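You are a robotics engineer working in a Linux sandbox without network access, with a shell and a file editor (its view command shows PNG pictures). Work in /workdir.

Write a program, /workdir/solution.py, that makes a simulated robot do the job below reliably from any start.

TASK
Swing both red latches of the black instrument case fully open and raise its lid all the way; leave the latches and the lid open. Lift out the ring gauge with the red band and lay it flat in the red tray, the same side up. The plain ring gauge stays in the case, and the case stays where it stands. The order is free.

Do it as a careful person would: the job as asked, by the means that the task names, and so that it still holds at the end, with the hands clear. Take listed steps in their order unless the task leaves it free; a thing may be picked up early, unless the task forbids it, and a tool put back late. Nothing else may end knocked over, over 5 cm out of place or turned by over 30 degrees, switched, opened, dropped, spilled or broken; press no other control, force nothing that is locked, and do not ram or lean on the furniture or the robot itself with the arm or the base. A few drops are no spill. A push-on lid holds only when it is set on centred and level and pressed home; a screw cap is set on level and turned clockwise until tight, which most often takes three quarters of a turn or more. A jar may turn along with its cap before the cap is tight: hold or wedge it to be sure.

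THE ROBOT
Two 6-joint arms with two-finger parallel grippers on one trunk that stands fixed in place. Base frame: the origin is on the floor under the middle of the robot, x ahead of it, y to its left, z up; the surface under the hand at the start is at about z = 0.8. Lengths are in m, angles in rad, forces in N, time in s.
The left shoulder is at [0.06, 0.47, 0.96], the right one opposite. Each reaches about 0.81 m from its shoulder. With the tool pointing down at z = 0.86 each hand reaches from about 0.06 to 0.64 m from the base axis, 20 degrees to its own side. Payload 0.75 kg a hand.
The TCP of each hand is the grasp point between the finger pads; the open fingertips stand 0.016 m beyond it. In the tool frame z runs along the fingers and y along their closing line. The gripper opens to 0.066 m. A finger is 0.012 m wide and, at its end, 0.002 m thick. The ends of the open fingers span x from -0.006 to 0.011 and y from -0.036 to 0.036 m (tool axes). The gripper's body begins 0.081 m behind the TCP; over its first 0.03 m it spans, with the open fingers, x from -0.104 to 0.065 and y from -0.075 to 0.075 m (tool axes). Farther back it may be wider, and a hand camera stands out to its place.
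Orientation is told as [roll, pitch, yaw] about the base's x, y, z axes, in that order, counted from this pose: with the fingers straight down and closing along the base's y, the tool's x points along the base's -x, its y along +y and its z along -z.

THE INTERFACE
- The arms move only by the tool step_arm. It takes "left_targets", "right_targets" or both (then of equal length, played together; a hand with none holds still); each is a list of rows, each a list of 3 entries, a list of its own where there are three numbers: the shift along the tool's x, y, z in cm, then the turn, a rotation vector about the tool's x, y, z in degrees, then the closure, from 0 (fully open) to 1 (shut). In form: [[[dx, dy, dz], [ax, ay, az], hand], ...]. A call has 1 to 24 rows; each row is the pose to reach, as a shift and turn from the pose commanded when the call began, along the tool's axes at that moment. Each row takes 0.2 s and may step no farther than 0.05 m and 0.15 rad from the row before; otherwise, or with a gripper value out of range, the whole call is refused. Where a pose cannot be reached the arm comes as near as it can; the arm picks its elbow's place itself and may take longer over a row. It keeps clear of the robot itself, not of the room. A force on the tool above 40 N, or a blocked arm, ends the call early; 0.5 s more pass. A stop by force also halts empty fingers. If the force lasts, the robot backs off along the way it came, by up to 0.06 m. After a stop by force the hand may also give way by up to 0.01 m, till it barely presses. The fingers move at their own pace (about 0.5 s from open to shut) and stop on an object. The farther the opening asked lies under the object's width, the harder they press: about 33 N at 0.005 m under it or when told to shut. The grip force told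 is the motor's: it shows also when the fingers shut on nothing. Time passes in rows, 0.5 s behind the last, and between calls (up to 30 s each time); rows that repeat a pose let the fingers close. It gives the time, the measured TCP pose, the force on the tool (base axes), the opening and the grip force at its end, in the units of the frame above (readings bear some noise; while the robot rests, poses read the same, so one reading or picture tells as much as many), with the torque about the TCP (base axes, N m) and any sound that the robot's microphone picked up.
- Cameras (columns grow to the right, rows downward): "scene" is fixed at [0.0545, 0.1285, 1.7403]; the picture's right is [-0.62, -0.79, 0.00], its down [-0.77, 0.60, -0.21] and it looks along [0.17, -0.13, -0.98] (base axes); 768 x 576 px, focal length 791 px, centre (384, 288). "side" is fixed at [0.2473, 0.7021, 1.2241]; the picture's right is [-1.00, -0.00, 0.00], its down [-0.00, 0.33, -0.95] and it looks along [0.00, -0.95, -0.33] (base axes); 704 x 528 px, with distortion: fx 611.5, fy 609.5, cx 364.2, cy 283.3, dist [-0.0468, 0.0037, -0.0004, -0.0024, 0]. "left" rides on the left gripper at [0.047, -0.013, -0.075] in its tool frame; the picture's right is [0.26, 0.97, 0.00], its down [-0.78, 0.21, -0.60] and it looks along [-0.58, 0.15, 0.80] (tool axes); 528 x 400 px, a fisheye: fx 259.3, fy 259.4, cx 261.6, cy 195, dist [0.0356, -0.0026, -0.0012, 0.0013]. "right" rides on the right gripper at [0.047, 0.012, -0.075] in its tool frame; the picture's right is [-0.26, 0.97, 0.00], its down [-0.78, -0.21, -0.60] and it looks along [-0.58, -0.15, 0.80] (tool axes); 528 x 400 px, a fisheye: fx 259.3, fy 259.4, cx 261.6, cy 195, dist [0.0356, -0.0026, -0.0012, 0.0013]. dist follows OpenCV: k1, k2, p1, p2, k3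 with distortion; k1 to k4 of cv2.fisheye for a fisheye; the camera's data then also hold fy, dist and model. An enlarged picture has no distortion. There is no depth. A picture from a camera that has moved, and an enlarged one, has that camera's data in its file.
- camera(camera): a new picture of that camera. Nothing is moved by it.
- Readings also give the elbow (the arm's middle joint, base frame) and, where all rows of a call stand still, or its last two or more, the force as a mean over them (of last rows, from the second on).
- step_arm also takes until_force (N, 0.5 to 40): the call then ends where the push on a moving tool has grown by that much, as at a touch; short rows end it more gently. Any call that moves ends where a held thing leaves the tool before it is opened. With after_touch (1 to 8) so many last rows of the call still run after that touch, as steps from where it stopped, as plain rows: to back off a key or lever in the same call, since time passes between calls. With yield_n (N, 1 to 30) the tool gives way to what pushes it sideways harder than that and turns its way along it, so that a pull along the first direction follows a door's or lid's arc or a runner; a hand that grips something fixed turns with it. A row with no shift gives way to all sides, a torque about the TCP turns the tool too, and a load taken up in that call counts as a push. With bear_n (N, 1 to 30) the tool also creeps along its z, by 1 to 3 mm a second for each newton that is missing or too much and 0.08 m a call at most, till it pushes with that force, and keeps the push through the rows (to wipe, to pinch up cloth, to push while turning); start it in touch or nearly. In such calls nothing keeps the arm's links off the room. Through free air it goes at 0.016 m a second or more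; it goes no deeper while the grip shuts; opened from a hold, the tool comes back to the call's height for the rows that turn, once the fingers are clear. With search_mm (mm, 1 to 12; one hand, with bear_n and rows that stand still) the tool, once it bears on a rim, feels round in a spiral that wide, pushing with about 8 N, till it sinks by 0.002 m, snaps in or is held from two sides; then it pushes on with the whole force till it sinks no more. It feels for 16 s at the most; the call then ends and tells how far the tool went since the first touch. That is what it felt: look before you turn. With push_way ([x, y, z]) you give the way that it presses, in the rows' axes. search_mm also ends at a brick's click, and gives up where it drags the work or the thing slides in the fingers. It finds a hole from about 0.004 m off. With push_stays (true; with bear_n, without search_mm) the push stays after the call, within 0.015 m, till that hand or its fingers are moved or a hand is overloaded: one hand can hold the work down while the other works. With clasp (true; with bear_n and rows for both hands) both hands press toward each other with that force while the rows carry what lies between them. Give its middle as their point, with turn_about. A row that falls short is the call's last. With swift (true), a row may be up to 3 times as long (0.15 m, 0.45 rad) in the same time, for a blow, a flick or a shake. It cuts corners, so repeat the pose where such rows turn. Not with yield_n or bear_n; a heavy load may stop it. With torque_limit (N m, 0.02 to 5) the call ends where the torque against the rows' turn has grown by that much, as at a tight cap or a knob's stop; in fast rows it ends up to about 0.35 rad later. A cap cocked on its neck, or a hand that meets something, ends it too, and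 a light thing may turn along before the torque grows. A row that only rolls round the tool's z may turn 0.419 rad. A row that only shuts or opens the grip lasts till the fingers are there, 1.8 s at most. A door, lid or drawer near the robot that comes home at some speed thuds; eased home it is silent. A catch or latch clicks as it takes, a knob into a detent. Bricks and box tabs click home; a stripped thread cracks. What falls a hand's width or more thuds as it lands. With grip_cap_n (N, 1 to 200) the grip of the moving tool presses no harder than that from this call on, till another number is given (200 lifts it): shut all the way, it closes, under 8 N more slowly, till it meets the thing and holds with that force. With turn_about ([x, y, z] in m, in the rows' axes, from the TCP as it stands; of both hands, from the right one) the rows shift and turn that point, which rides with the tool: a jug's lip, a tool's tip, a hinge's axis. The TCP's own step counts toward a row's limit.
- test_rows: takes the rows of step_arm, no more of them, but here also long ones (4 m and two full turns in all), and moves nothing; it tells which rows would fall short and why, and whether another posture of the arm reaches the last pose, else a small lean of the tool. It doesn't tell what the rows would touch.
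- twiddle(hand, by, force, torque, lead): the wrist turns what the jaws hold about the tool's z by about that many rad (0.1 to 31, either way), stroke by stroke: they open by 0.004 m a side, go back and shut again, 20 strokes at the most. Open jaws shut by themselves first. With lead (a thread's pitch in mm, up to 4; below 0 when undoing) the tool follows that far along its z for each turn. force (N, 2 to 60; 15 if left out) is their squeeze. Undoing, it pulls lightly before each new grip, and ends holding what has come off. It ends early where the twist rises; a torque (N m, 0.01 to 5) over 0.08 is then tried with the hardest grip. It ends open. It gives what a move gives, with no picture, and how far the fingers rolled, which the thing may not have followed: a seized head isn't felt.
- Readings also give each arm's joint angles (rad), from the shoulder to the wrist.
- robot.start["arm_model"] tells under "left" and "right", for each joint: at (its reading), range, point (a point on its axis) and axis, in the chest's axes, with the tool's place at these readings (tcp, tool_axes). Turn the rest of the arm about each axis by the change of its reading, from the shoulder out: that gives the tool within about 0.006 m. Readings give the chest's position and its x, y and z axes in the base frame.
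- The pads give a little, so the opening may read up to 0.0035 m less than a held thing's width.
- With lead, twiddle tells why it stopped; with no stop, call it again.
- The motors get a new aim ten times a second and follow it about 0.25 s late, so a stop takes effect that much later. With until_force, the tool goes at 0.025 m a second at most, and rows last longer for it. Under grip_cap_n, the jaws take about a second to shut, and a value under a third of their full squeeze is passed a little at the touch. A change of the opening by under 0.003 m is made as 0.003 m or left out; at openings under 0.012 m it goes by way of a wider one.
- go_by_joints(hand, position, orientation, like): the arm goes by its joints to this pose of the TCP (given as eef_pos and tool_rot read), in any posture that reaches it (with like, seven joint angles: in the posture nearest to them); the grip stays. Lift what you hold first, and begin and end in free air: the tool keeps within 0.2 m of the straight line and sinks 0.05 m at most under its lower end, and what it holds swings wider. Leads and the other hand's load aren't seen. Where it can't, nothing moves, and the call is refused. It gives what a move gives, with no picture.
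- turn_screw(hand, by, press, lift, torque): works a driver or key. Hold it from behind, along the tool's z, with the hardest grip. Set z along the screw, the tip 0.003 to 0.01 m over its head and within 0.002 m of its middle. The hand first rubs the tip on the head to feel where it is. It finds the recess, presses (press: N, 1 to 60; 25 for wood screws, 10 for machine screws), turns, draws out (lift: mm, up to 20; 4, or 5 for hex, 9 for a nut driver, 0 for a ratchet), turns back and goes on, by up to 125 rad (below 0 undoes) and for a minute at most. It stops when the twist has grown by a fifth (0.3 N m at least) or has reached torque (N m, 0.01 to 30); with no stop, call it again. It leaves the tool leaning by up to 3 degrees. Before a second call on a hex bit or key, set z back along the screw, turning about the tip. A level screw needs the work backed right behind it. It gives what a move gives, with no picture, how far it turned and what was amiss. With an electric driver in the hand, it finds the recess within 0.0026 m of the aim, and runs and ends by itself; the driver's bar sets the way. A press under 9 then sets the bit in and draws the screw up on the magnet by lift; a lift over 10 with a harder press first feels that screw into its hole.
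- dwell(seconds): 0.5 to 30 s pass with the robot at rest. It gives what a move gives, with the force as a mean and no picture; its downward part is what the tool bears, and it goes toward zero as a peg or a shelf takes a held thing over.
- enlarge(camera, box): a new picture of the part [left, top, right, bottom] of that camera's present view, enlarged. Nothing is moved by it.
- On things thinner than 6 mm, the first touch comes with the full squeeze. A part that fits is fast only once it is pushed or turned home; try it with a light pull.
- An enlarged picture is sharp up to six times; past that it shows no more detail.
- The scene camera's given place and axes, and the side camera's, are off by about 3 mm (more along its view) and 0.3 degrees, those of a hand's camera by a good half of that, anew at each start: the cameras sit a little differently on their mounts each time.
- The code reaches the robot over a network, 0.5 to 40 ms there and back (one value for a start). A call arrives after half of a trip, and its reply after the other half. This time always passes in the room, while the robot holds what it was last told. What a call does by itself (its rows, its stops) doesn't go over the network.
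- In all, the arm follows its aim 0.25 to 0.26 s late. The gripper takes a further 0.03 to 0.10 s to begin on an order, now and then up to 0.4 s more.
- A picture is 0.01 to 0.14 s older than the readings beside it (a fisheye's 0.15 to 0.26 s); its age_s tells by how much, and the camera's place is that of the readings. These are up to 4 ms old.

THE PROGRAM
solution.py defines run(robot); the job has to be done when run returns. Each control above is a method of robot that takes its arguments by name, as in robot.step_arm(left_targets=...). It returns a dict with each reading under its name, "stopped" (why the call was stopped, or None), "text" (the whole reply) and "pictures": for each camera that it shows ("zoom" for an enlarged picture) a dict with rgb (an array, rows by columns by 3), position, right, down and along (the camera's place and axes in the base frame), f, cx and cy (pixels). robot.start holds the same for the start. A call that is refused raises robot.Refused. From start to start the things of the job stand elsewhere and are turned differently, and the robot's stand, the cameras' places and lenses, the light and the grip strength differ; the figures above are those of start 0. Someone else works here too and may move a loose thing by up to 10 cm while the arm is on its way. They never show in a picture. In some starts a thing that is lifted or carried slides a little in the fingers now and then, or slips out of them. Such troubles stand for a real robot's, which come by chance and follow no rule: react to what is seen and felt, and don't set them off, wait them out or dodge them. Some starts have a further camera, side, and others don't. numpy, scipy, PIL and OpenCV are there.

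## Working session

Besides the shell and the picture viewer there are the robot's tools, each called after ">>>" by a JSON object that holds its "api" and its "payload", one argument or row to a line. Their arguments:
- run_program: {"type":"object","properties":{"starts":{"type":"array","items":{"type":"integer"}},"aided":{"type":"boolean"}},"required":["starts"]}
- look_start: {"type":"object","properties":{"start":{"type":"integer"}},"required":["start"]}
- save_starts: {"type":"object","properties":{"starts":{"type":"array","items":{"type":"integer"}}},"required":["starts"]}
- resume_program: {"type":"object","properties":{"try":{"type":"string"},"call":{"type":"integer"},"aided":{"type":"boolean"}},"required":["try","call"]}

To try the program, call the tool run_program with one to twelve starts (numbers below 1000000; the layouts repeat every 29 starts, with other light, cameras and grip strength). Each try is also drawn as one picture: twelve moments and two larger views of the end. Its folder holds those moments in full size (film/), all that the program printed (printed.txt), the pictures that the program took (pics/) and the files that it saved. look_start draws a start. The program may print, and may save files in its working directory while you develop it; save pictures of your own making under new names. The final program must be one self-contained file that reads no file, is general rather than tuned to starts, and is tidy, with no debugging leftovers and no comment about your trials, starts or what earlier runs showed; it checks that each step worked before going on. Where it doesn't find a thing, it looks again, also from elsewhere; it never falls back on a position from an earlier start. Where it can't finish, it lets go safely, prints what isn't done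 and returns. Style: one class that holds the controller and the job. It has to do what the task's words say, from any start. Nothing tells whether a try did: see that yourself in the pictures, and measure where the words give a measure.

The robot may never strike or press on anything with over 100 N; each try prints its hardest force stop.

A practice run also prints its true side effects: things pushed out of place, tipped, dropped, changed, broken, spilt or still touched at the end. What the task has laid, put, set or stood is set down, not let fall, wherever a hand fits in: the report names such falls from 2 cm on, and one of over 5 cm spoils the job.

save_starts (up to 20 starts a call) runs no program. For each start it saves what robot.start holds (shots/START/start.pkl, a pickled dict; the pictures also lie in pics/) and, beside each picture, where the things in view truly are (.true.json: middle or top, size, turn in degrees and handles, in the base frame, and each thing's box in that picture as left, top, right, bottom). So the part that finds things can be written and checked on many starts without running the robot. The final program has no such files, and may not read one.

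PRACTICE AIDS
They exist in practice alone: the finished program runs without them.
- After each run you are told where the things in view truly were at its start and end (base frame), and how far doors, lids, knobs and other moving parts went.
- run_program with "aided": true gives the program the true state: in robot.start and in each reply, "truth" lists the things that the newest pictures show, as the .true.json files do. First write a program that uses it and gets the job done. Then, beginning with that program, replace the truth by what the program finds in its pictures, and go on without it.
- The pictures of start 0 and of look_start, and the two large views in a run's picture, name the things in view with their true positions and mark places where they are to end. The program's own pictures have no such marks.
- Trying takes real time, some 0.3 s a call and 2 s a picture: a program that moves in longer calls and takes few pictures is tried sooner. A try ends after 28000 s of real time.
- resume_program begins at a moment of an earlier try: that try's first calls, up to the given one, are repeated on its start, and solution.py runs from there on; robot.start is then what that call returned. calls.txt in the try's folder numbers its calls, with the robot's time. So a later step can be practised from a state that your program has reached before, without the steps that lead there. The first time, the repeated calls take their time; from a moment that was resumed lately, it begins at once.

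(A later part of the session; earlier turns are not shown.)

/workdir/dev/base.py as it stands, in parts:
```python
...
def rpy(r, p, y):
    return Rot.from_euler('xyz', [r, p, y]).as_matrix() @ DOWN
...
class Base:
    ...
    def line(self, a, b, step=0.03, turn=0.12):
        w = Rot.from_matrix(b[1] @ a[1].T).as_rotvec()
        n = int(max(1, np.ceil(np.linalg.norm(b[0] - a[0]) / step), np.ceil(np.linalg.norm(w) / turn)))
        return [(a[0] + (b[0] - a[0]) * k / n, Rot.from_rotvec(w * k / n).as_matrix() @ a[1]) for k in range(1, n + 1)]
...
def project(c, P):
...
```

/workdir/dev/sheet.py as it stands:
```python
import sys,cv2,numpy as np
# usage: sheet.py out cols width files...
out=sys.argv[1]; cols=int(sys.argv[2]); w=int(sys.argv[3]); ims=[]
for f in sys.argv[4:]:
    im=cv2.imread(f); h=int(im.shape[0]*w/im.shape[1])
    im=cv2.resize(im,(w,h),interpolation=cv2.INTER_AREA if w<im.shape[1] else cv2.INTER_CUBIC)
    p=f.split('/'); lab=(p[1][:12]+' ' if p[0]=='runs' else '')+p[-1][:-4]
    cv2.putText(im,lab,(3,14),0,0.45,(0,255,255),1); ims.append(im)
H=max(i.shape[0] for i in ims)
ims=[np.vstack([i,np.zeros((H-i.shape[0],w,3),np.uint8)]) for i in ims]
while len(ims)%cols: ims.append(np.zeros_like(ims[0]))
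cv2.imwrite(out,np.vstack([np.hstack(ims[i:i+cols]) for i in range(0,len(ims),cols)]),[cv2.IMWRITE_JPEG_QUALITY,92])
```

>>> {"api": "run_program", "payload": {
  "starts": [1],
  "aided": true
}}

```text
start 1: the program ran to its end; ended at 22 s after 44 calls; force stops 0; side effects: extenso case lid was not taken as far as it goes; picture: runs/004_start1/film.png
truly, at the start (base frame, m): left case latch middle [0.391, 0.209, 0.836], turned to 0.0 degrees (shut 0.0, open 80.0); right case latch middle [0.391, 0.025, 0.836], turned to 0.0 degrees (shut 0.0, open 80.0); instrument case lid middle [0.49, 0.117, 0.85], turned to -0.0 degrees (shut 0.0, open 100.0); scrap tray middle [0.412, -0.207, 0.812], turned 92.0 degrees; thread ring gauge middle [0.49, 0.167, 0.814], turned -88.0 degrees; instrument case middle [0.483, 0.117, 0.818], turned -90.0 degrees; plain impact blank middle [0.45, 0.405, 0.809], turned -86.0 degrees; projector lamp switch middle [0.585, -0.2, 0.86], turned to -0.0 degrees (shut 0.0, open 70.0); plain impact blank middle [0.49, 0.405, 0.809], turned -87.0 degrees; plain impact blank middle [0.53, 0.405, 0.809], turned -88.0 degrees
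truly, at the end (base frame, m): left case latch middle [0.391, 0.209, 0.836], turned to 0.0 degrees (shut 0.0, open 80.0); right case latch middle [0.391, 0.025, 0.836], turned to 0.0 degrees (shut 0.0, open 80.0); instrument case lid middle [0.49, 0.117, 0.85], turned to -0.0 degrees (shut 0.0, open 100.0); scrap tray middle [0.412, -0.207, 0.812], turned 92.0 degrees; thread ring gauge middle [0.49, 0.167, 0.814], turned -88.0 degrees; instrument case middle [0.484, 0.117, 0.818], turned -90.0 degrees; plain impact blank middle [0.45, 0.405, 0.809], turned -86.0 degrees; middle window bench drawer middle [0.541, 0.15, 0.666], slid to 0.0 (shut 0.0, open 0.38); plain impact blank middle [0.49, 0.405, 0.809], turned -87.0 degrees; plain impact blank middle [0.53, 0.405, 0.809], turned -88.0 degrees; steel specimen tray middle [0.49, 0.45, 0.808], turned -90.0 degrees; notched impact bar middle [0.45, 0.495, 0.809], turned -89.0 degrees; notched impact bar middle [0.49, 0.495, 0.809], turned -92.0 degrees; notched impact bar middle [0.53, 0.495, 0.809], turned -94.0 degrees; notching machine wheel middle [0.76, 0.104, 0.923], turned to 0.0 degrees (shut 0.0, open 720.0); projector lamp switch middle [0.585, -0.2, 0.86], turned to -0.0 degrees (shut 0.0, open 70.0)
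truly, parts that move: left case latch turns from 0 (shut) to 80 (open) degrees: 0 at the start, 0 to 0 on the way, 0 at the end; right case latch turns from 0 (shut) to 80 (open) degrees: 0 at the start, 0 to 0 on the way, 0 at the end; instrument case lid turns from 0 (shut) to 100 (open) degrees: -0 at the start, -0 to -0 on the way, -0 at the end; projector lamp switch turns from 0 (shut) to 70 (open) degrees: -0 at the start, -0 to -0 on the way, -0 at the end; middle window bench drawer slides from 0 (shut) to 380 (open) mm: 0 at the start, 0 to 0 on the way, 0 at the end; notching machine wheel turns from 0 (shut) to 720 (open) degrees: 0 at the start, 0 to 0 on the way, 0 at the end; notching machine clamp lever turns from 0 (shut) to 70 (open) degrees: 0 at the start, 0 to 0 on the way, 0 at the end; notching clamp jaw slides from 0 (shut) to 13 (open) mm: 0 at the start, 0 to 0 on the way, 0 at the end
   settle 0 [ 2.7 -1.8 -2.1] [-0.5 -0.3  0. ] [-13.9, 14.7, -4.6]
   settle 1 [0.  0.1 0.3] [-0.2  0.   0. ] [-15.6, 15.1, -4.6]
2  left p [0.389  0.1189 0.9697] rot [0.2 0.  0. ] cmd-p [ 2.7 -1.7 -1.8] F [-15.6, 15.1, -4.6] w 0.066 g 0.0 {}
   settle 0 [0.8 0.3 8.2] [-0.7 -0.8  0.1] [15.0, -12.8, -1.4]
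   settle 1 [ 2.2 -1.6  4.6] [-0.7 -1.   0.1] [2.5, -3.7, -8.6]
   settle 2 [ 0.4 -2.1  1.7] [-0.5 -0.8  0.1] [-2.3, 1.7, -9.5]
   settle 3 [-0.2 -0.9 -0.5] [-0.4 -0.5 -0.4] [0.0, 2.3, -8.5]
   settle 4 [-1.   1.2 -1.4] [-0.1 -0.1 -0.2] [5.2, -3.7, -5.1]
11  left p [0.3908 0.2069 0.9021] rot [-0.2 -0.3  0.2] cmd-p [ 0.4 -1.  10.5] F [11.5, -7.9, -2.7] w 0.066 g 0.0 {}
   settle 0 [-0.5  0.7  8.4] [-0.5 -1.3 -0.6] [13.6, -11.7, -2.8]
   settle 1 [-1.1  0.3  0.2] [-0.2 -0.1 -0.1] [11.2, -11.5, -4.6]
   settle 2 [ 0.2  0.2 -1.1] [-0.3 -0.   0.2] [12.7, -10.6, -3.9]
   settle 3 [ 0.9 -0.7  0.3] [-0.5 -0.1  0.1] [12.0, -11.4, -1.6]
   settle 4 [ 0.8 -0.2  0.1] [-0.2 -0.   0.2] [11.1, -11.2, -1.8]
19  left p [0.3882 0.2092 0.8999] rot [  0.2 -20.   -0.2] cmd-p [0.3 0.3 7.9] F [11.1, -11.2, -1.8] w 0.066 g 0.0 {}
   settle 0 [-0.7  0.7 -1.6] [ 0.2  0.1 -0.1] [6.2, -5.6, 3.6]
   settle 1 [-0.4  0.8 -0.5] [ 0.3  0.2 -0. ] [5.8, -4.5, 4.2]
   settle 2 [0.2 0.5 0.6] [0.2 0.2 0.1] [5.2, -5.8, 4.8]
25  left p [0.3688 0.1985 0.8894] rot [ -0.2 -20.2   0. ] cmd-p [-0.9  2.  -1.5] F [5.2, -5.8, 4.8] w 0.066 g 0.1 {}
   settle 0 [-0.5 -3.5 -0.5] [-0.1  0.2  0.1] [-8.9, 14.0, -1.9]
   settle 1 [-0.6  0.7 -0.6] [0.  0.2 0.1] [-9.6, 15.1, -1.8]
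   settle 2 [-0.2  1.4 -0.8] [0.  0.2 0. ] [-4.7, 7.9, 0.5]
   settle 3 [-0.2  1.6 -0.8] [0.1 0.2 0. ] [3.1, -3.8, 3.2]
   settle 4 [ 0.8  1.7 -0.2] [ 0.2 -0.1 -0.1] [0.9, -1.9, 0.8]
34  left p [0.3791 0.1182 0.9   ] rot [ -0.1 -19.9   0.1] cmd-p [-0.8  2.7 -2.9] F [3.5, -6.1, 4.1] w 0.066 g 0.0 {}
   settle 0 [1.6 2.1 8. ] [-0.8 -0.8  0.2] [8.9, -12.9, -0.1]
   settle 1 [-1.1 -1.   1.8] [-0.3 -0.4  0.2] [12.2, -13.2, -2.9]
   settle 2 [-1.1 -2.   0.4] [-0.3 -0.3 -0.3] [13.5, -12.2, -2.3]
   settle 3 [ 0.2 -0.8 -0.3] [-0.2 -0.2 -0.4] [8.1, -6.5, -5.3]
41  left p [0.3788 0.1598 0.8903] rot [  0.  -19.7 -39.6] cmd-p [-0.4 -1.7  9.9] F [8.1, -6.5, -5.3] w 0.066 g 0.1 {}
```

```bash
cd /workdir; ls runs/004_start1 runs/004_start1/pics | grep -v json | tr '\n' ' '; python3 dev/sheet.py /tmp/s.jpg 3 528 $(ls runs/004_start1/pics/*.png | grep -v /000_ | sed -n '4,12p')
```

```text
runs/004_start1: calls.txt film film.png log.pkl pics printed.txt solution.py  runs/004_start1/pics: 000_left.png 000_right.png 000_scene.png 000_side.png 003_left.png 004_zoom.png 005_zoom.png 013_left.png 014_zoom.png 015_zoom.png 022_left.png 023_zoom.png 024_zoom.png 028_left.png 029_zoom.png 030_zoom.png 038_left.png 039_zoom.png 040_zoom.png 046_left.png 047_zoom.png 048_zoom.png 
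```

View /tmp/s.jpg

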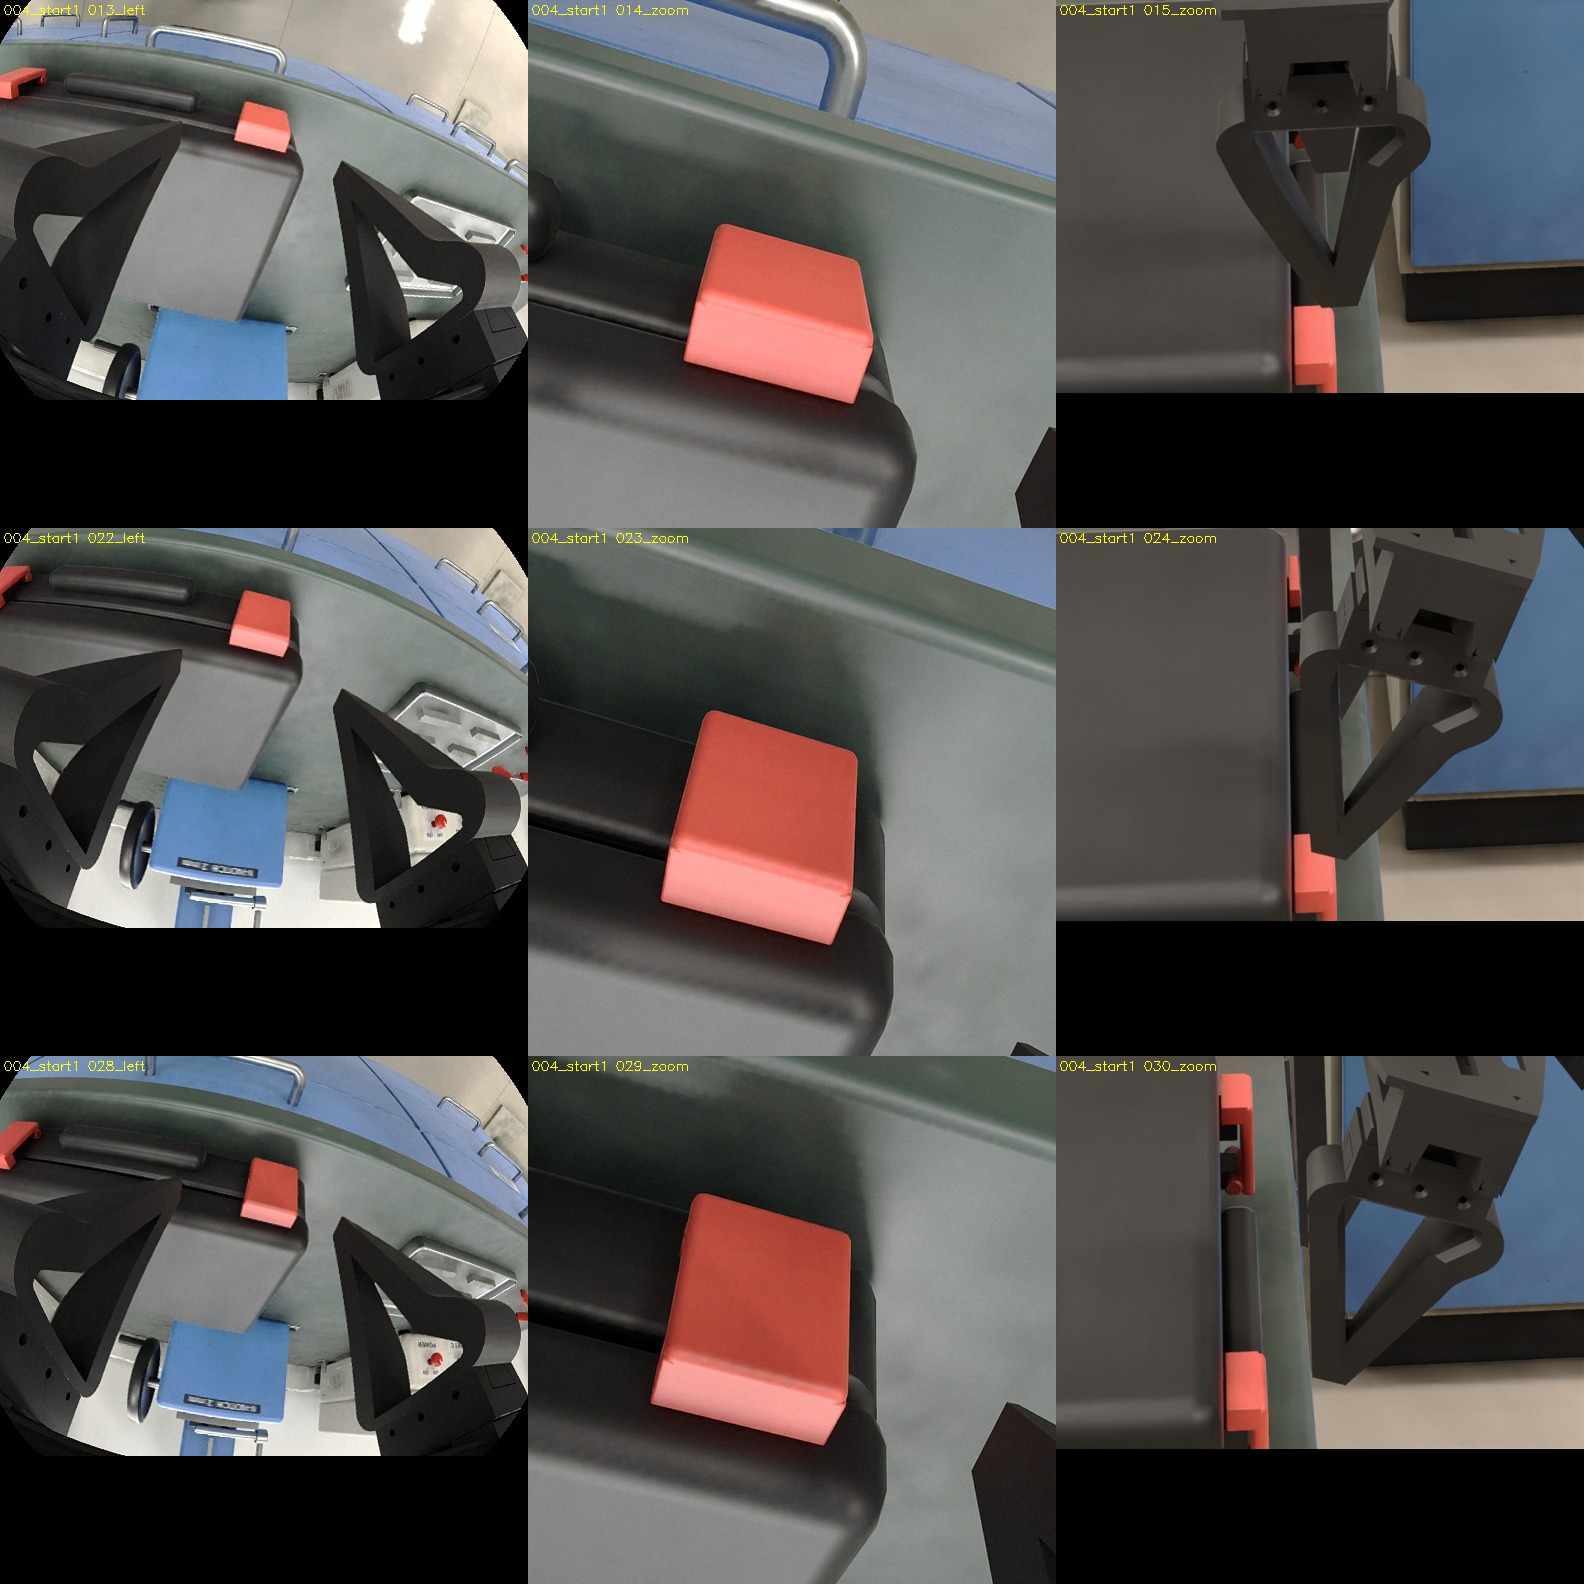

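```bash
cd /workdir; P=runs/004_start1/pics; python3 dev/sheet.py /tmp/s.jpg 3 528 $P/003_left.png $P/038_left.png $P/046_left.png $P/004_zoom.png $P/039_zoom.png $P/047_zoom.png
```

```text
(no output)
```

View /tmp/s.jpg

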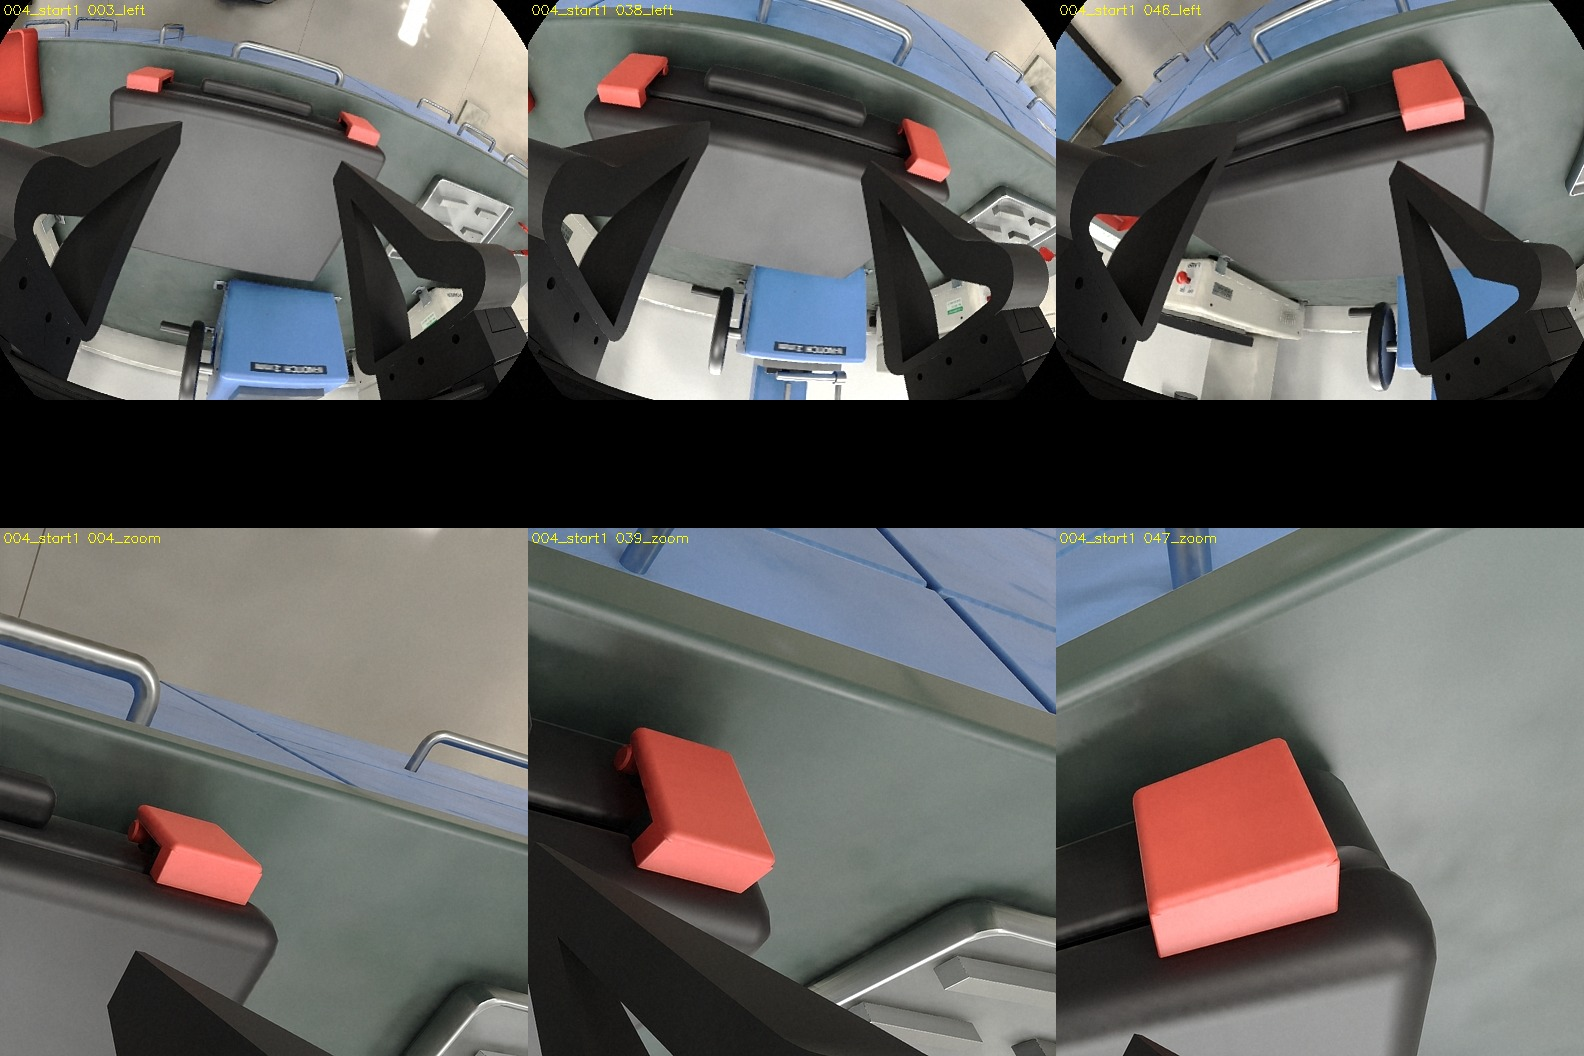

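```bash
cd /workdir; cat > dev/vis.py <<'E'
import json, cv2, numpy as np
from scipy.optimize import least_squares
from scipy.spatial.transform import Rotation as Rot
from base import project
def load(path):
    c = json.load(open(path[:-4] + '.json'))
    for k in ('position', 'right', 'down', 'along', 'dist'):
        if k in c: c[k] = np.array(c[k], float)
    c['rgb'] = cv2.imread(path)[:, :, ::-1].copy()
    return c
def axes(c):
    return np.stack([c['right'], c['down'], c['along']], 1)
def rays(c, px):
    px = np.atleast_2d(px).astype(float)
    u, v = (px[:, 0] - c['cx']) / c['f'], (px[:, 1] - c['cy']) / c.get('fy', c['f'])
    if c.get('model') == 'fisheye':
        r = np.hypot(u, v) + 1e-12; t = r.copy(); k = c['dist']
        for _ in range(8): t = r / (1 + k[0] * t**2 + k[1] * t**4 + k[2] * t**6 + k[3] * t**8)
        d = np.stack([u / r * np.sin(t), v / r * np.sin(t), np.cos(t)], 1)
    else:
        if 'dist' in c:
            u, v = cv2.undistortPoints(np.stack([u, v], 1)[:, None], np.eye(3), np.array(c['dist']))[:, 0].T
        d = np.stack([u, v, np.ones_like(u)], 1)
    d = d @ axes(c).T
    return d / np.linalg.norm(d, axis=1, keepdims=True)
def red_blobs(c, minpx=30):
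    im = cv2.GaussianBlur(c['rgb'].astype(np.float32), (0, 0), 0.7)
    red = im[..., 0] - np.maximum(im[..., 1], im[..., 2])
    m = ((red > 45) & (red > 0.3 * im[..., 0])).astype(np.uint8)
    n, lab, st, cen = cv2.connectedComponentsWithStats(m)
    out = []
    for i in range(1, n):
        if st[i, 4] < minpx: continue
        b = (lab == i); lev = np.median(red[b])
        x, y, w, h = st[i, :4]; x0, y0 = max(x - 4, 0), max(y - 4, 0)
        sub = np.where(cv2.dilate(b.astype(np.uint8), np.ones((5, 5))) > 0, red, 0)[y0:y + h + 4, x0:x + w + 4]
        up = cv2.resize(sub, None, fx=4, fy=4, interpolation=cv2.INTER_LINEAR)
        cs, _ = cv2.findContours((up > 0.5 * lev).astype(np.uint8), cv2.RETR_EXTERNAL, cv2.CHAIN_APPROX_NONE)
        p = (max(cs, key=cv2.contourArea)[:, 0] + 0.5) / 4 - 0.5 + [x0, y0]
        out.append(dict(px=p, area=st[i, 4], cen=cen[i], lev=lev))
    return sorted(out, key=lambda b: -b['area'])
ANG = np.linspace(0, 2 * np.pi, 48, endpoint=False); DIRS = np.stack([np.cos(ANG), np.sin(ANG)])
class Outline:
    def __init__(self, c, px):
        d = rays(c, px); self.o = c['position']
        z = d.mean(0); z /= np.linalg.norm(z); x = np.cross(c['down'], z); x /= np.linalg.norm(x)
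        self.A = np.stack([x, np.cross(z, x), z], 1); self.f = c['f']
        self.h = self.support(d)
    def support(self, d):
        q = d @ self.A
        return (q[:, :2] / q[:, 2:] @ DIRS).max(0)
    def misfit(self, P):
        return (self.support(P - self.o) - self.h) * self.f
E
cat > dev/fitmodel.py <<'E'
import sys; sys.path.insert(0,'dev')
from vis import *
import itertools
S=np.array([d for d in itertools.product([-1,0,1],repeat=3) if any(d)],float); S/=np.linalg.norm(S,axis=1,keepdims=True)
def model(q):
    x0,x1,z0,z1,w,r,hx,hz0,hz1,hw,pr,pw,hx0=q/1000
    pl=np.array(list(itertools.product([x0+r,x1-r],[-w+r,w-r],[z0+r,z1-r])))
    pl=(pl[:,None]+r*S).reshape(-1,3)
    hk=np.array(list(itertools.product([hx0,hx],[-hw,hw],[hz0,hz1])))
    a=np.linspace(0,2*np.pi,12,endpoint=False)
    pin=np.array([[pr*np.cos(t),s*pw,pr*np.sin(t)] for t in a for s in(-1,1)])
    return np.vstack([pl,hk,pin])
A='runs/003_start0/pics/';B='runs/004_start1/pics/'
L0,R0=[.296,.204,.819],[.296,.02,.819]; L1,R1=[.396,.209,.819],[.396,.025,.819]
views=[(A+'001_zoom.png',[L0],0),(A+'002_zoom.png',[R0],0),(A+'003_zoom.png',[L0],0),(A+'004_zoom.png',[R0],0),(A+'005_zoom.png',[L0,R0],1),
 (B+'004_zoom.png',[L1],1),(B+'014_zoom.png',[L1],1),(B+'023_zoom.png',[L1],1),(B+'029_zoom.png',[L1],1),(B+'039_zoom.png',[L1],1),(B+'047_zoom.png',[L1],1),(B+'003_left.png',[L1,R1],1),(B+'038_left.png',[L1,R1],1)]
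obs=[]
for f,ls,hand in views:
    c=load(f); bl=red_blobs(c,150); o=[]
    for l in ls:
        u=project(c,np.array(l)+[-.005,0,.02])[0]
        b=min(bl,key=lambda b:np.linalg.norm(b['cen']-u)); o.append((Outline(c,b['px']),np.array(l)))
    obs.append((c,o,hand))
q0=np.array([-10,-4,-3,36,15,1.5,3.5,29,36,15,3,15,-8.])
def res(x,show=False):
    M=model(x[:13]); out=[(x[:13]-q0)*0.05]
    for i,(c,o,hand) in enumerate(obs):
        t,w=x[13+6*i:16+6*i],x[16+6*i:19+6*i]; Rm=Rot.from_rotvec(np.radians(w)).as_matrix(); ctr=np.mean([l for _,l in o],0)
        rr=[ol.misfit((M+l-ctr)@Rm.T+ctr+t/1000) for ol,l in o]; out+=rr
        out+=[t/(15 if hand else 3),w/(4 if hand else .2)]
        if show: print(views[i][0][-16:],t.round(1),w.round(1),[round(float(np.std(r)),2) for r in rr],[round(float(np.mean(r)),2) for r in rr])
    return np.concatenate(out)
s=least_squares(res,np.r_[q0,np.zeros(6*len(obs))]); print(dict(zip('x0,x1,z0,z1,w,r,hx,hz0,hz1,hw,pr,pw,hx0'.split(','),s.x[:13].round(2)))); res(s.x,True)
E
python3 dev/fitmodel.py
```

```text
{'x0': np.float64(-7.2), 'x1': np.float64(-4.32), 'z0': np.float64(-0.57), 'z1': np.float64(38.95), 'w': np.float64(13.92), 'r': np.float64(2.31), 'hx': np.float64(4.01), 'hz0': np.float64(29.64), 'hz1': np.float64(37.36), 'hw': np.float64(13.76), 'pr': np.float64(2.41), 'pw': np.float64(8.81), 'hx0': np.float64(-6.86)}
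ics/001_zoom.png [-2.3  6.4  4.2] [ 0.2  0.3 -0.4] [1.3] [-0.31]
ics/002_zoom.png [-2.3  3.6  0.9] [-0.   0.6 -0.2] [1.12] [-0.15]
ics/003_zoom.png [-4.3 -2.7 -1.1] [-0.1 -0.1 -0.1] [1.22] [-0.04]
ics/004_zoom.png [-3.5 -1.9 -2.2] [ 0.3 -0.5  0. ] [0.98] [0.06]
ics/005_zoom.png [ 13.4 -27.3 -14. ] [-4.7 -3.2  1.3] [0.48, 0.4] [-0.29, 0.03]
ics/004_zoom.png [ 6.6  4.2 -7. ] [-1.6 -0.3 -0.2] [0.81] [0.07]
ics/014_zoom.png [ 4.1  0.9 -1.8] [ 1.3 -2.5  0. ] [0.46] [0.01]
ics/023_zoom.png [ 3.8 -2.4 -0. ] [ 0.6 -2.2 -0.1] [0.38] [-0.0]
ics/029_zoom.png [ 2.7 -2.9  0.2] [ 0.4 -2.  -0.2] [0.41] [0.0]
ics/039_zoom.png [ 4.4 -1.9 -0.2] [-0.8 -0.4 -2. ] [0.94] [0.07]
ics/047_zoom.png [ 1.3 -3.5 -0.1] [ 0.6 -2.  -0.2] [0.32] [-0.0]
ics/003_left.png [ 6.7  1.6 -3.5] [ 1.4 -2.1  0.7] [0.39, 0.27] [0.22, 0.2]
ics/038_left.png [ 4.7 -2.1 -0.4] [ 0.1 -2.4 -0.1] [0.57, 0.72] [0.06, -0.06]
```

```bash
cd /workdir; cat > /tmp/rect.py <<'E'
import sys; sys.path.insert(0,'dev')
from vis import *
outs=[]
for f,piv in [('runs/003_start0/pics/001_zoom.png',[.296,.204+.014,.819]),('runs/003_start0/pics/002_zoom.png',[.296,.02+.014,.819])]:
    c=load(f)
    xs=np.arange(-20,20,1/14.); zs=np.arange(50,-15,-1/14.)
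    X,Z=np.meshgrid(xs,zs); P=np.stack([X,0*X,Z],-1).reshape(-1,3)/1000+piv
    uv=project(c,P).reshape(len(zs),len(xs),2).astype(np.float32)
    im=cv2.remap(c['rgb'],uv[...,0],uv[...,1],cv2.INTER_CUBIC)
    im=(255*(im/255.)**0.6).astype(np.uint8)[:,:,::-1].copy()
    for x in range(-20,20,5):
        u=int((x+20)*14); cv2.line(im,(u,0),(u,12),(0,255,0),1); cv2.putText(im,str(x),(u,25),0,.4,(0,255,0))
    for z in range(-15,50,5):
        v=int((50-z)*14); cv2.line(im,(0,v),(12,v),(0,255,0),1); cv2.putText(im,str(z),(14,v),0,.4,(0,255,0))
        for x in range(-20,20,5): cv2.circle(im,(int((x+20)*14),v),1,(0,255,0),-1)
    outs.append(im)
cv2.imwrite('/tmp/s.jpg',np.hstack(outs))
E
python3 /tmp/rect.py
```

```text
(no output)
```

View /tmp/s.jpg

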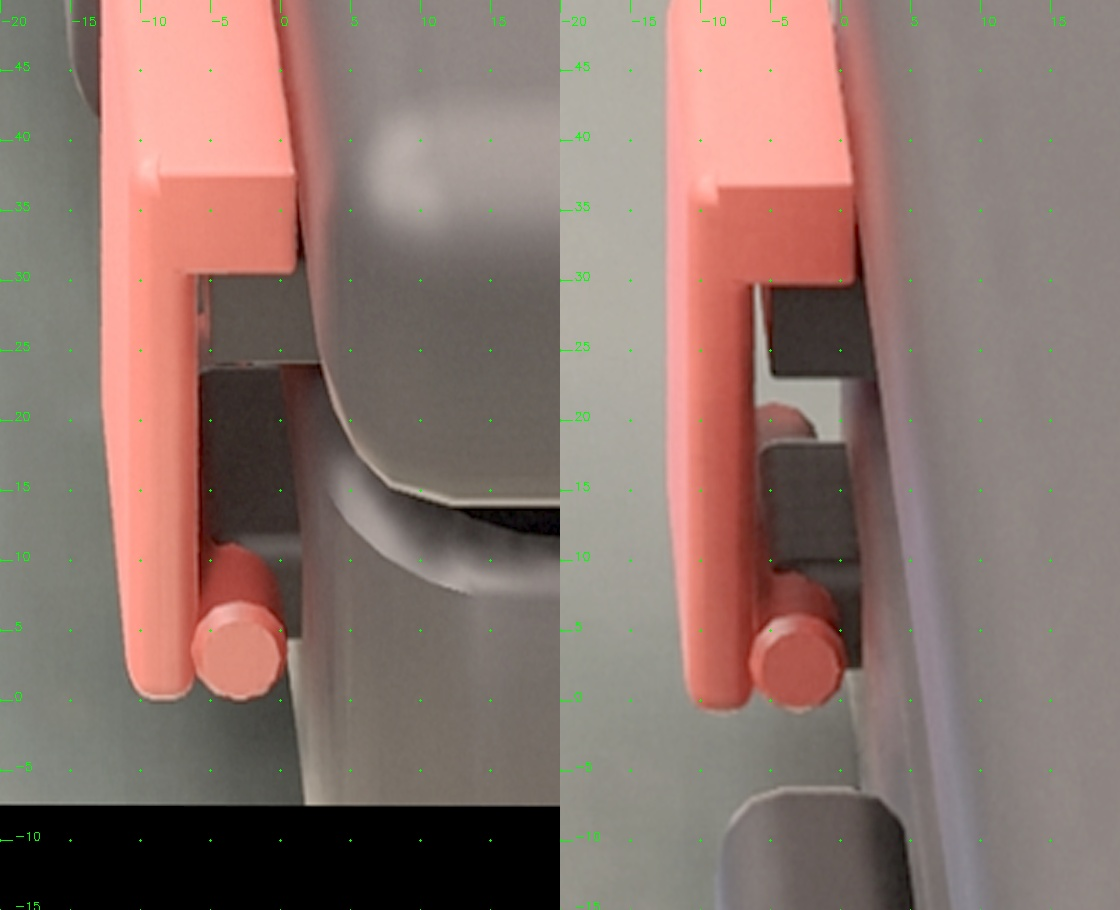

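```bash
cd /workdir; sed -i 's/^q0=.*/q0=np.array([-7.8,-3.2,-3,34.5,14,1.5,4,27.3,34.3,14,3.3,14,-6.])/; s/(x\[:13\]-q0)\*0.05/(x[:13]-q0)*np.array([2,5,2,2,1,2,2,5,2,1,10,1,2])/' dev/fitmodel.py
cat >> dev/fitmodel.py <<'E'
x=s.x; M=model(x[:13]); ims=[]
for i,(c,o,hand) in enumerate(obs):
    if i not in (0,1,2,5,9,10): continue
    t,w=x[13+6*i:16+6*i],x[16+6*i:19+6*i]; Rm=Rot.from_rotvec(np.radians(w)).as_matrix(); ctr=np.mean([l for _,l in o],0)
    uv=project(c,(M+o[0][1]-ctr)@Rm.T+ctr+t/1000); lo=np.maximum(uv.min(0)-15,0).astype(int); sz=int((uv.max(0)-lo).max()+15); k=450/sz
    im=cv2.warpAffine(c['rgb'][:,:,::-1],np.array([[k,0,-k*lo[0]],[0,k,-k*lo[1]]]),(450,450))
    cv2.polylines(im,[cv2.convexHull(((uv-lo)*k*16).astype(np.int32))],True,(0,255,0),1,16,4)
    b=min(red_blobs(c,150),key=lambda b:np.linalg.norm(b['cen']-uv.mean(0)))
    cv2.polylines(im,[((b['px']-lo)*k*16).astype(np.int32)],True,(255,255,0),1,16,4)
    ims.append(im)
cv2.imwrite('/tmp/s.jpg',np.vstack([np.hstack(ims[:3]),np.hstack(ims[3:])]))
E
python3 dev/fitmodel.py | sed 's/np.float64//g'
```

```text
{'x0': (-6.48), 'x1': (-3.3), 'z0': (-2.21), 'z1': (37.29), 'w': (14.01), 'r': (2.42), 'hx': (4.83), 'hz0': (27.33), 'hz1': (35.67), 'hw': (13.82), 'pr': (3.37), 'pw': (9.74), 'hx0': (-5.92)}
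ics/001_zoom.png [-3.1  7.   6.3] [ 0.2  0.2 -0.4] [1.37] [-0.32]
ics/002_zoom.png [-3.1  5.   3.2] [-0.   0.5 -0.2] [1.04] [-0.25]
ics/003_zoom.png [-4.4 -2.5 -2.3] [-0.1 -0.  -0.1] [1.21] [-0.05]
ics/004_zoom.png [-3.6 -2.3 -3.2] [ 0.3 -0.4  0. ] [0.95] [0.05]
ics/005_zoom.png [ 12.5 -27.  -13. ] [-4.5 -3.1  1.4] [0.45, 0.37] [-0.27, 0.03]
ics/004_zoom.png [ 5.6  4.2 -4.9] [-1.  -0.4 -0.2] [0.96] [0.13]
ics/014_zoom.png [ 3.3  0.9 -0.8] [ 1.3 -2.2  0. ] [0.45] [0.0]
ics/023_zoom.png [ 3.1 -2.4  1.1] [ 0.6 -1.8 -0.1] [0.39] [-0.0]
ics/029_zoom.png [ 2.  -2.9  1.4] [ 0.3 -1.5 -0.3] [0.42] [0.0]
ics/039_zoom.png [ 3.6 -1.7  1.4] [-0.6 -0.3 -2. ] [1.11] [0.11]
ics/047_zoom.png [ 0.6 -3.5  1.1] [ 0.6 -1.6 -0.2] [0.33] [-0.0]
ics/003_left.png [ 5.8  1.6 -1.8] [ 1.3 -2.1  0.7] [0.42, 0.27] [0.24, 0.23]
ics/038_left.png [ 3.8 -2.1  1.2] [ 0.2 -2.4 -0.1] [0.61, 0.71] [0.1, -0.04]
```

View /tmp/s.jpg

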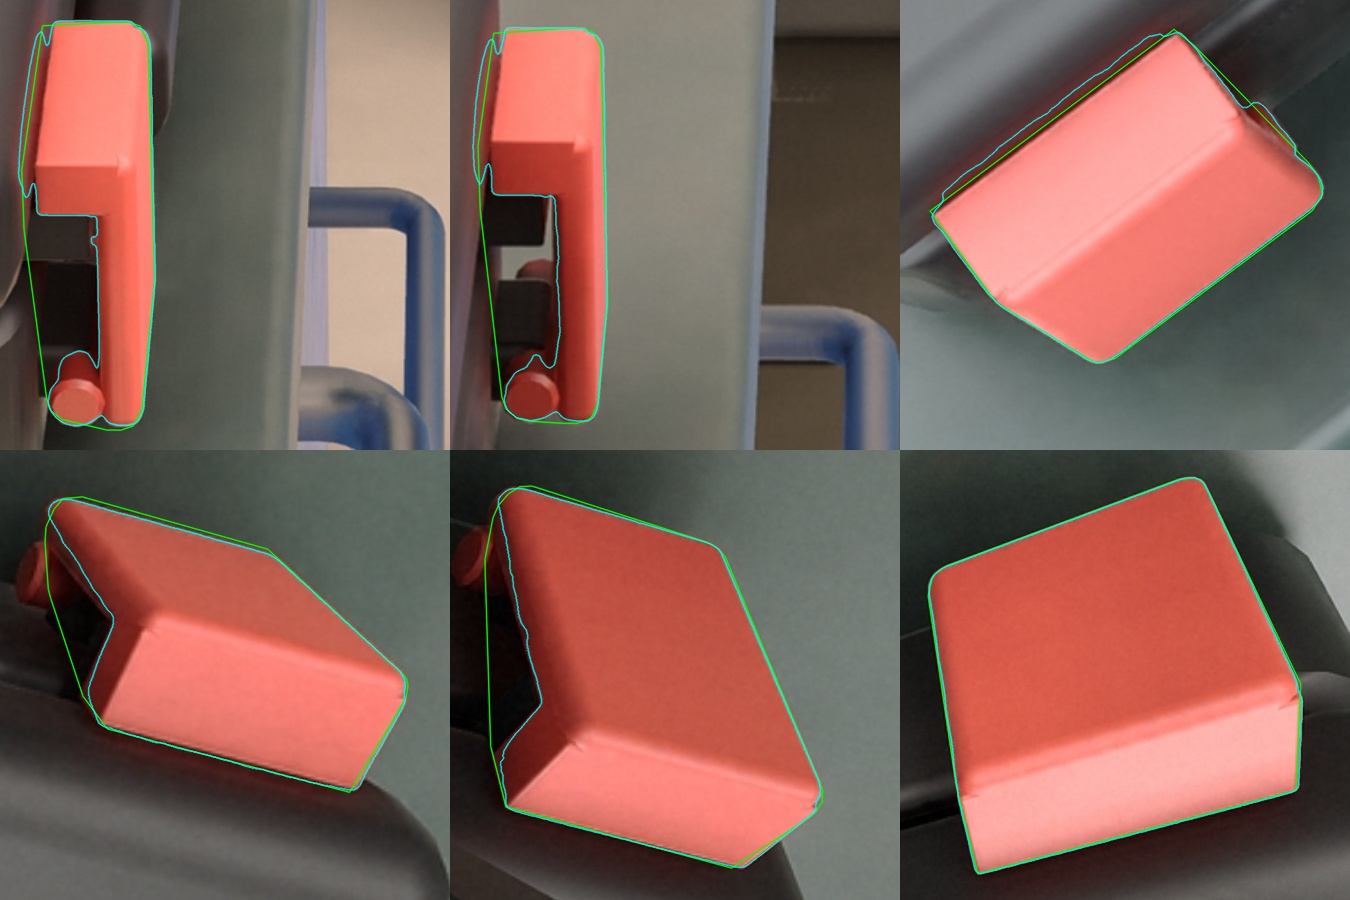

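```bash
cd /workdir; python3 - <<'E' | sed 's/np.float64//g'
import re
s=open('dev/fitmodel.py').read().split("x=s.x; M=")[0]
s=s.replace("obs=[]\nfor f,ls","views=[v for v in views if v[0][-12:] in('014_zoom.png','023_zoom.png','029_zoom.png','047_zoom.png')]\nobs=[]\nfor f,ls")
s=s.replace("[2,5,2,2,1,2,2,5,2,1,10,1,2]","[3,5,3,3,10,1,10,5,10,3,10,10,2]")
exec(s)
E
cat > /tmp/tips.py <<'E'
import sys; sys.path.insert(0,'dev')
from vis import *
import pickle
from base import rpy
for h in('left','right'):
    acc=[];info=[]
    for s in range(29):
        d=pickle.load(open(f'shots/{s}/start.pkl','rb')); c=d['pictures'][h]; R=rpy(*d[h+'_tool_rot']); p=np.array(d[h+'_eef_pos'])
        info.append(np.r_[(c['position']-p)@R*1000,c['along']@R,c['f'],c['cx'],c['cy'],c['rgb'].shape[:2],d[h+'_width']])
    np.set_printoptions(suppress=True,precision=3,linewidth=150)
    print(np.array(info)[:6]); print(np.std(info,0))
ims=[]
for s in range(12):
    d=pickle.load(open(f'shots/{s}/start.pkl','rb')); h='left'; c=d['pictures'][h]; R=rpy(*d[h+'_tool_rot']); p=np.array(d[h+'_eef_pos'])
    T=np.array([[x,y,.016] for y in(-.033,.033) for x in (-.006,.006)])
    uv=project(c,p+T@R.T); k=2.4; lo=np.array([150,95])
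    im=cv2.warpAffine(c['rgb'][:,:,::-1],np.array([[k,0,-k*lo[0]],[0,k,-k*lo[1]]]),(530,270),flags=cv2.INTER_CUBIC)
    im=(255*(im/255.)**0.7).astype(np.uint8)
    for q in (uv-lo)*k: cv2.circle(im,tuple(q.astype(int)),2,(0,255,0),-1)
    ims.append(im)
cv2.imwrite('/tmp/s.jpg',np.vstack([np.hstack(ims[i:i+3]) for i in range(0,12,3)]))
E
python3 /tmp/tips.py
```

```text
{'x0': (-8.03), 'x1': (-3.2), 'z0': (-3.38), 'z1': (34.54), 'w': (13.96), 'r': (2.11), 'hx': (4.02), 'hz0': (27.3), 'hz1': (34.33), 'hw': (13.88), 'pr': (3.3), 'pw': (13.95), 'hx0': (-5.85)}
ics/014_zoom.png [3.2 0.8 0.9] [ 1.2 -1.1  0.1] [0.36] [-0.02]
ics/023_zoom.png [ 3.  -2.4  2.6] [ 0.5 -0.5 -0.1] [0.34] [-0.01]
ics/029_zoom.png [ 1.9 -2.9  2.8] [ 0.2  0.1 -0.5] [0.31] [-0.0]
ics/047_zoom.png [ 0.5 -3.5  2.5] [ 0.5 -0.3 -0.2] [0.26] [-0.01]
[[ 47.234 -12.366 -76.26   -0.578   0.152   0.802 259.3   261.6   195.    400.    528.      0.066]
 [ 47.288 -12.266 -76.365  -0.577   0.153   0.802 259.3   261.6   195.    400.    528.      0.066]
 [ 46.986 -12.329 -76.454  -0.577   0.153   0.802 259.3   261.6   195.    400.    528.      0.066]
 [ 46.78  -12.74  -76.098  -0.578   0.152   0.802 259.3   261.6   195.    400.    528.      0.066]
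 [ 47.091 -12.67  -76.618  -0.577   0.153   0.802 259.3   261.6   195.    400.    528.      0.066]
 [ 47.282 -12.759 -76.51   -0.577   0.152   0.803 259.3   261.6   195.    400.    528.      0.066]]
[0.149 0.19  0.206 0.001 0.001 0.001 0.    0.    0.    0.    0.    0.   ]
[[ 45.963  12.219 -75.21   -0.577  -0.154   0.802 259.3   261.6   195.    400.    528.      0.066]
 [ 46.904  11.389 -75.416  -0.577  -0.153   0.802 259.3   261.6   195.    400.    528.      0.066]
 [ 48.202  12.745 -75.19   -0.577  -0.153   0.802 259.3   261.6   195.    400.    528.      0.066]
 [ 47.474  12.818 -75.229  -0.577  -0.154   0.802 259.3   261.6   195.    400.    528.      0.066]
 [ 47.667  13.258 -75.457  -0.576  -0.153   0.803 259.3   261.6   195.    400.    528.      0.066]
 [ 47.301  13.317 -75.338  -0.576  -0.155   0.802 259.3   261.6   195.    400.    528.      0.066]]
[0.599 0.546 0.175 0.001 0.001 0.001 0.    0.    0.    0.    0.    0.   ]
```

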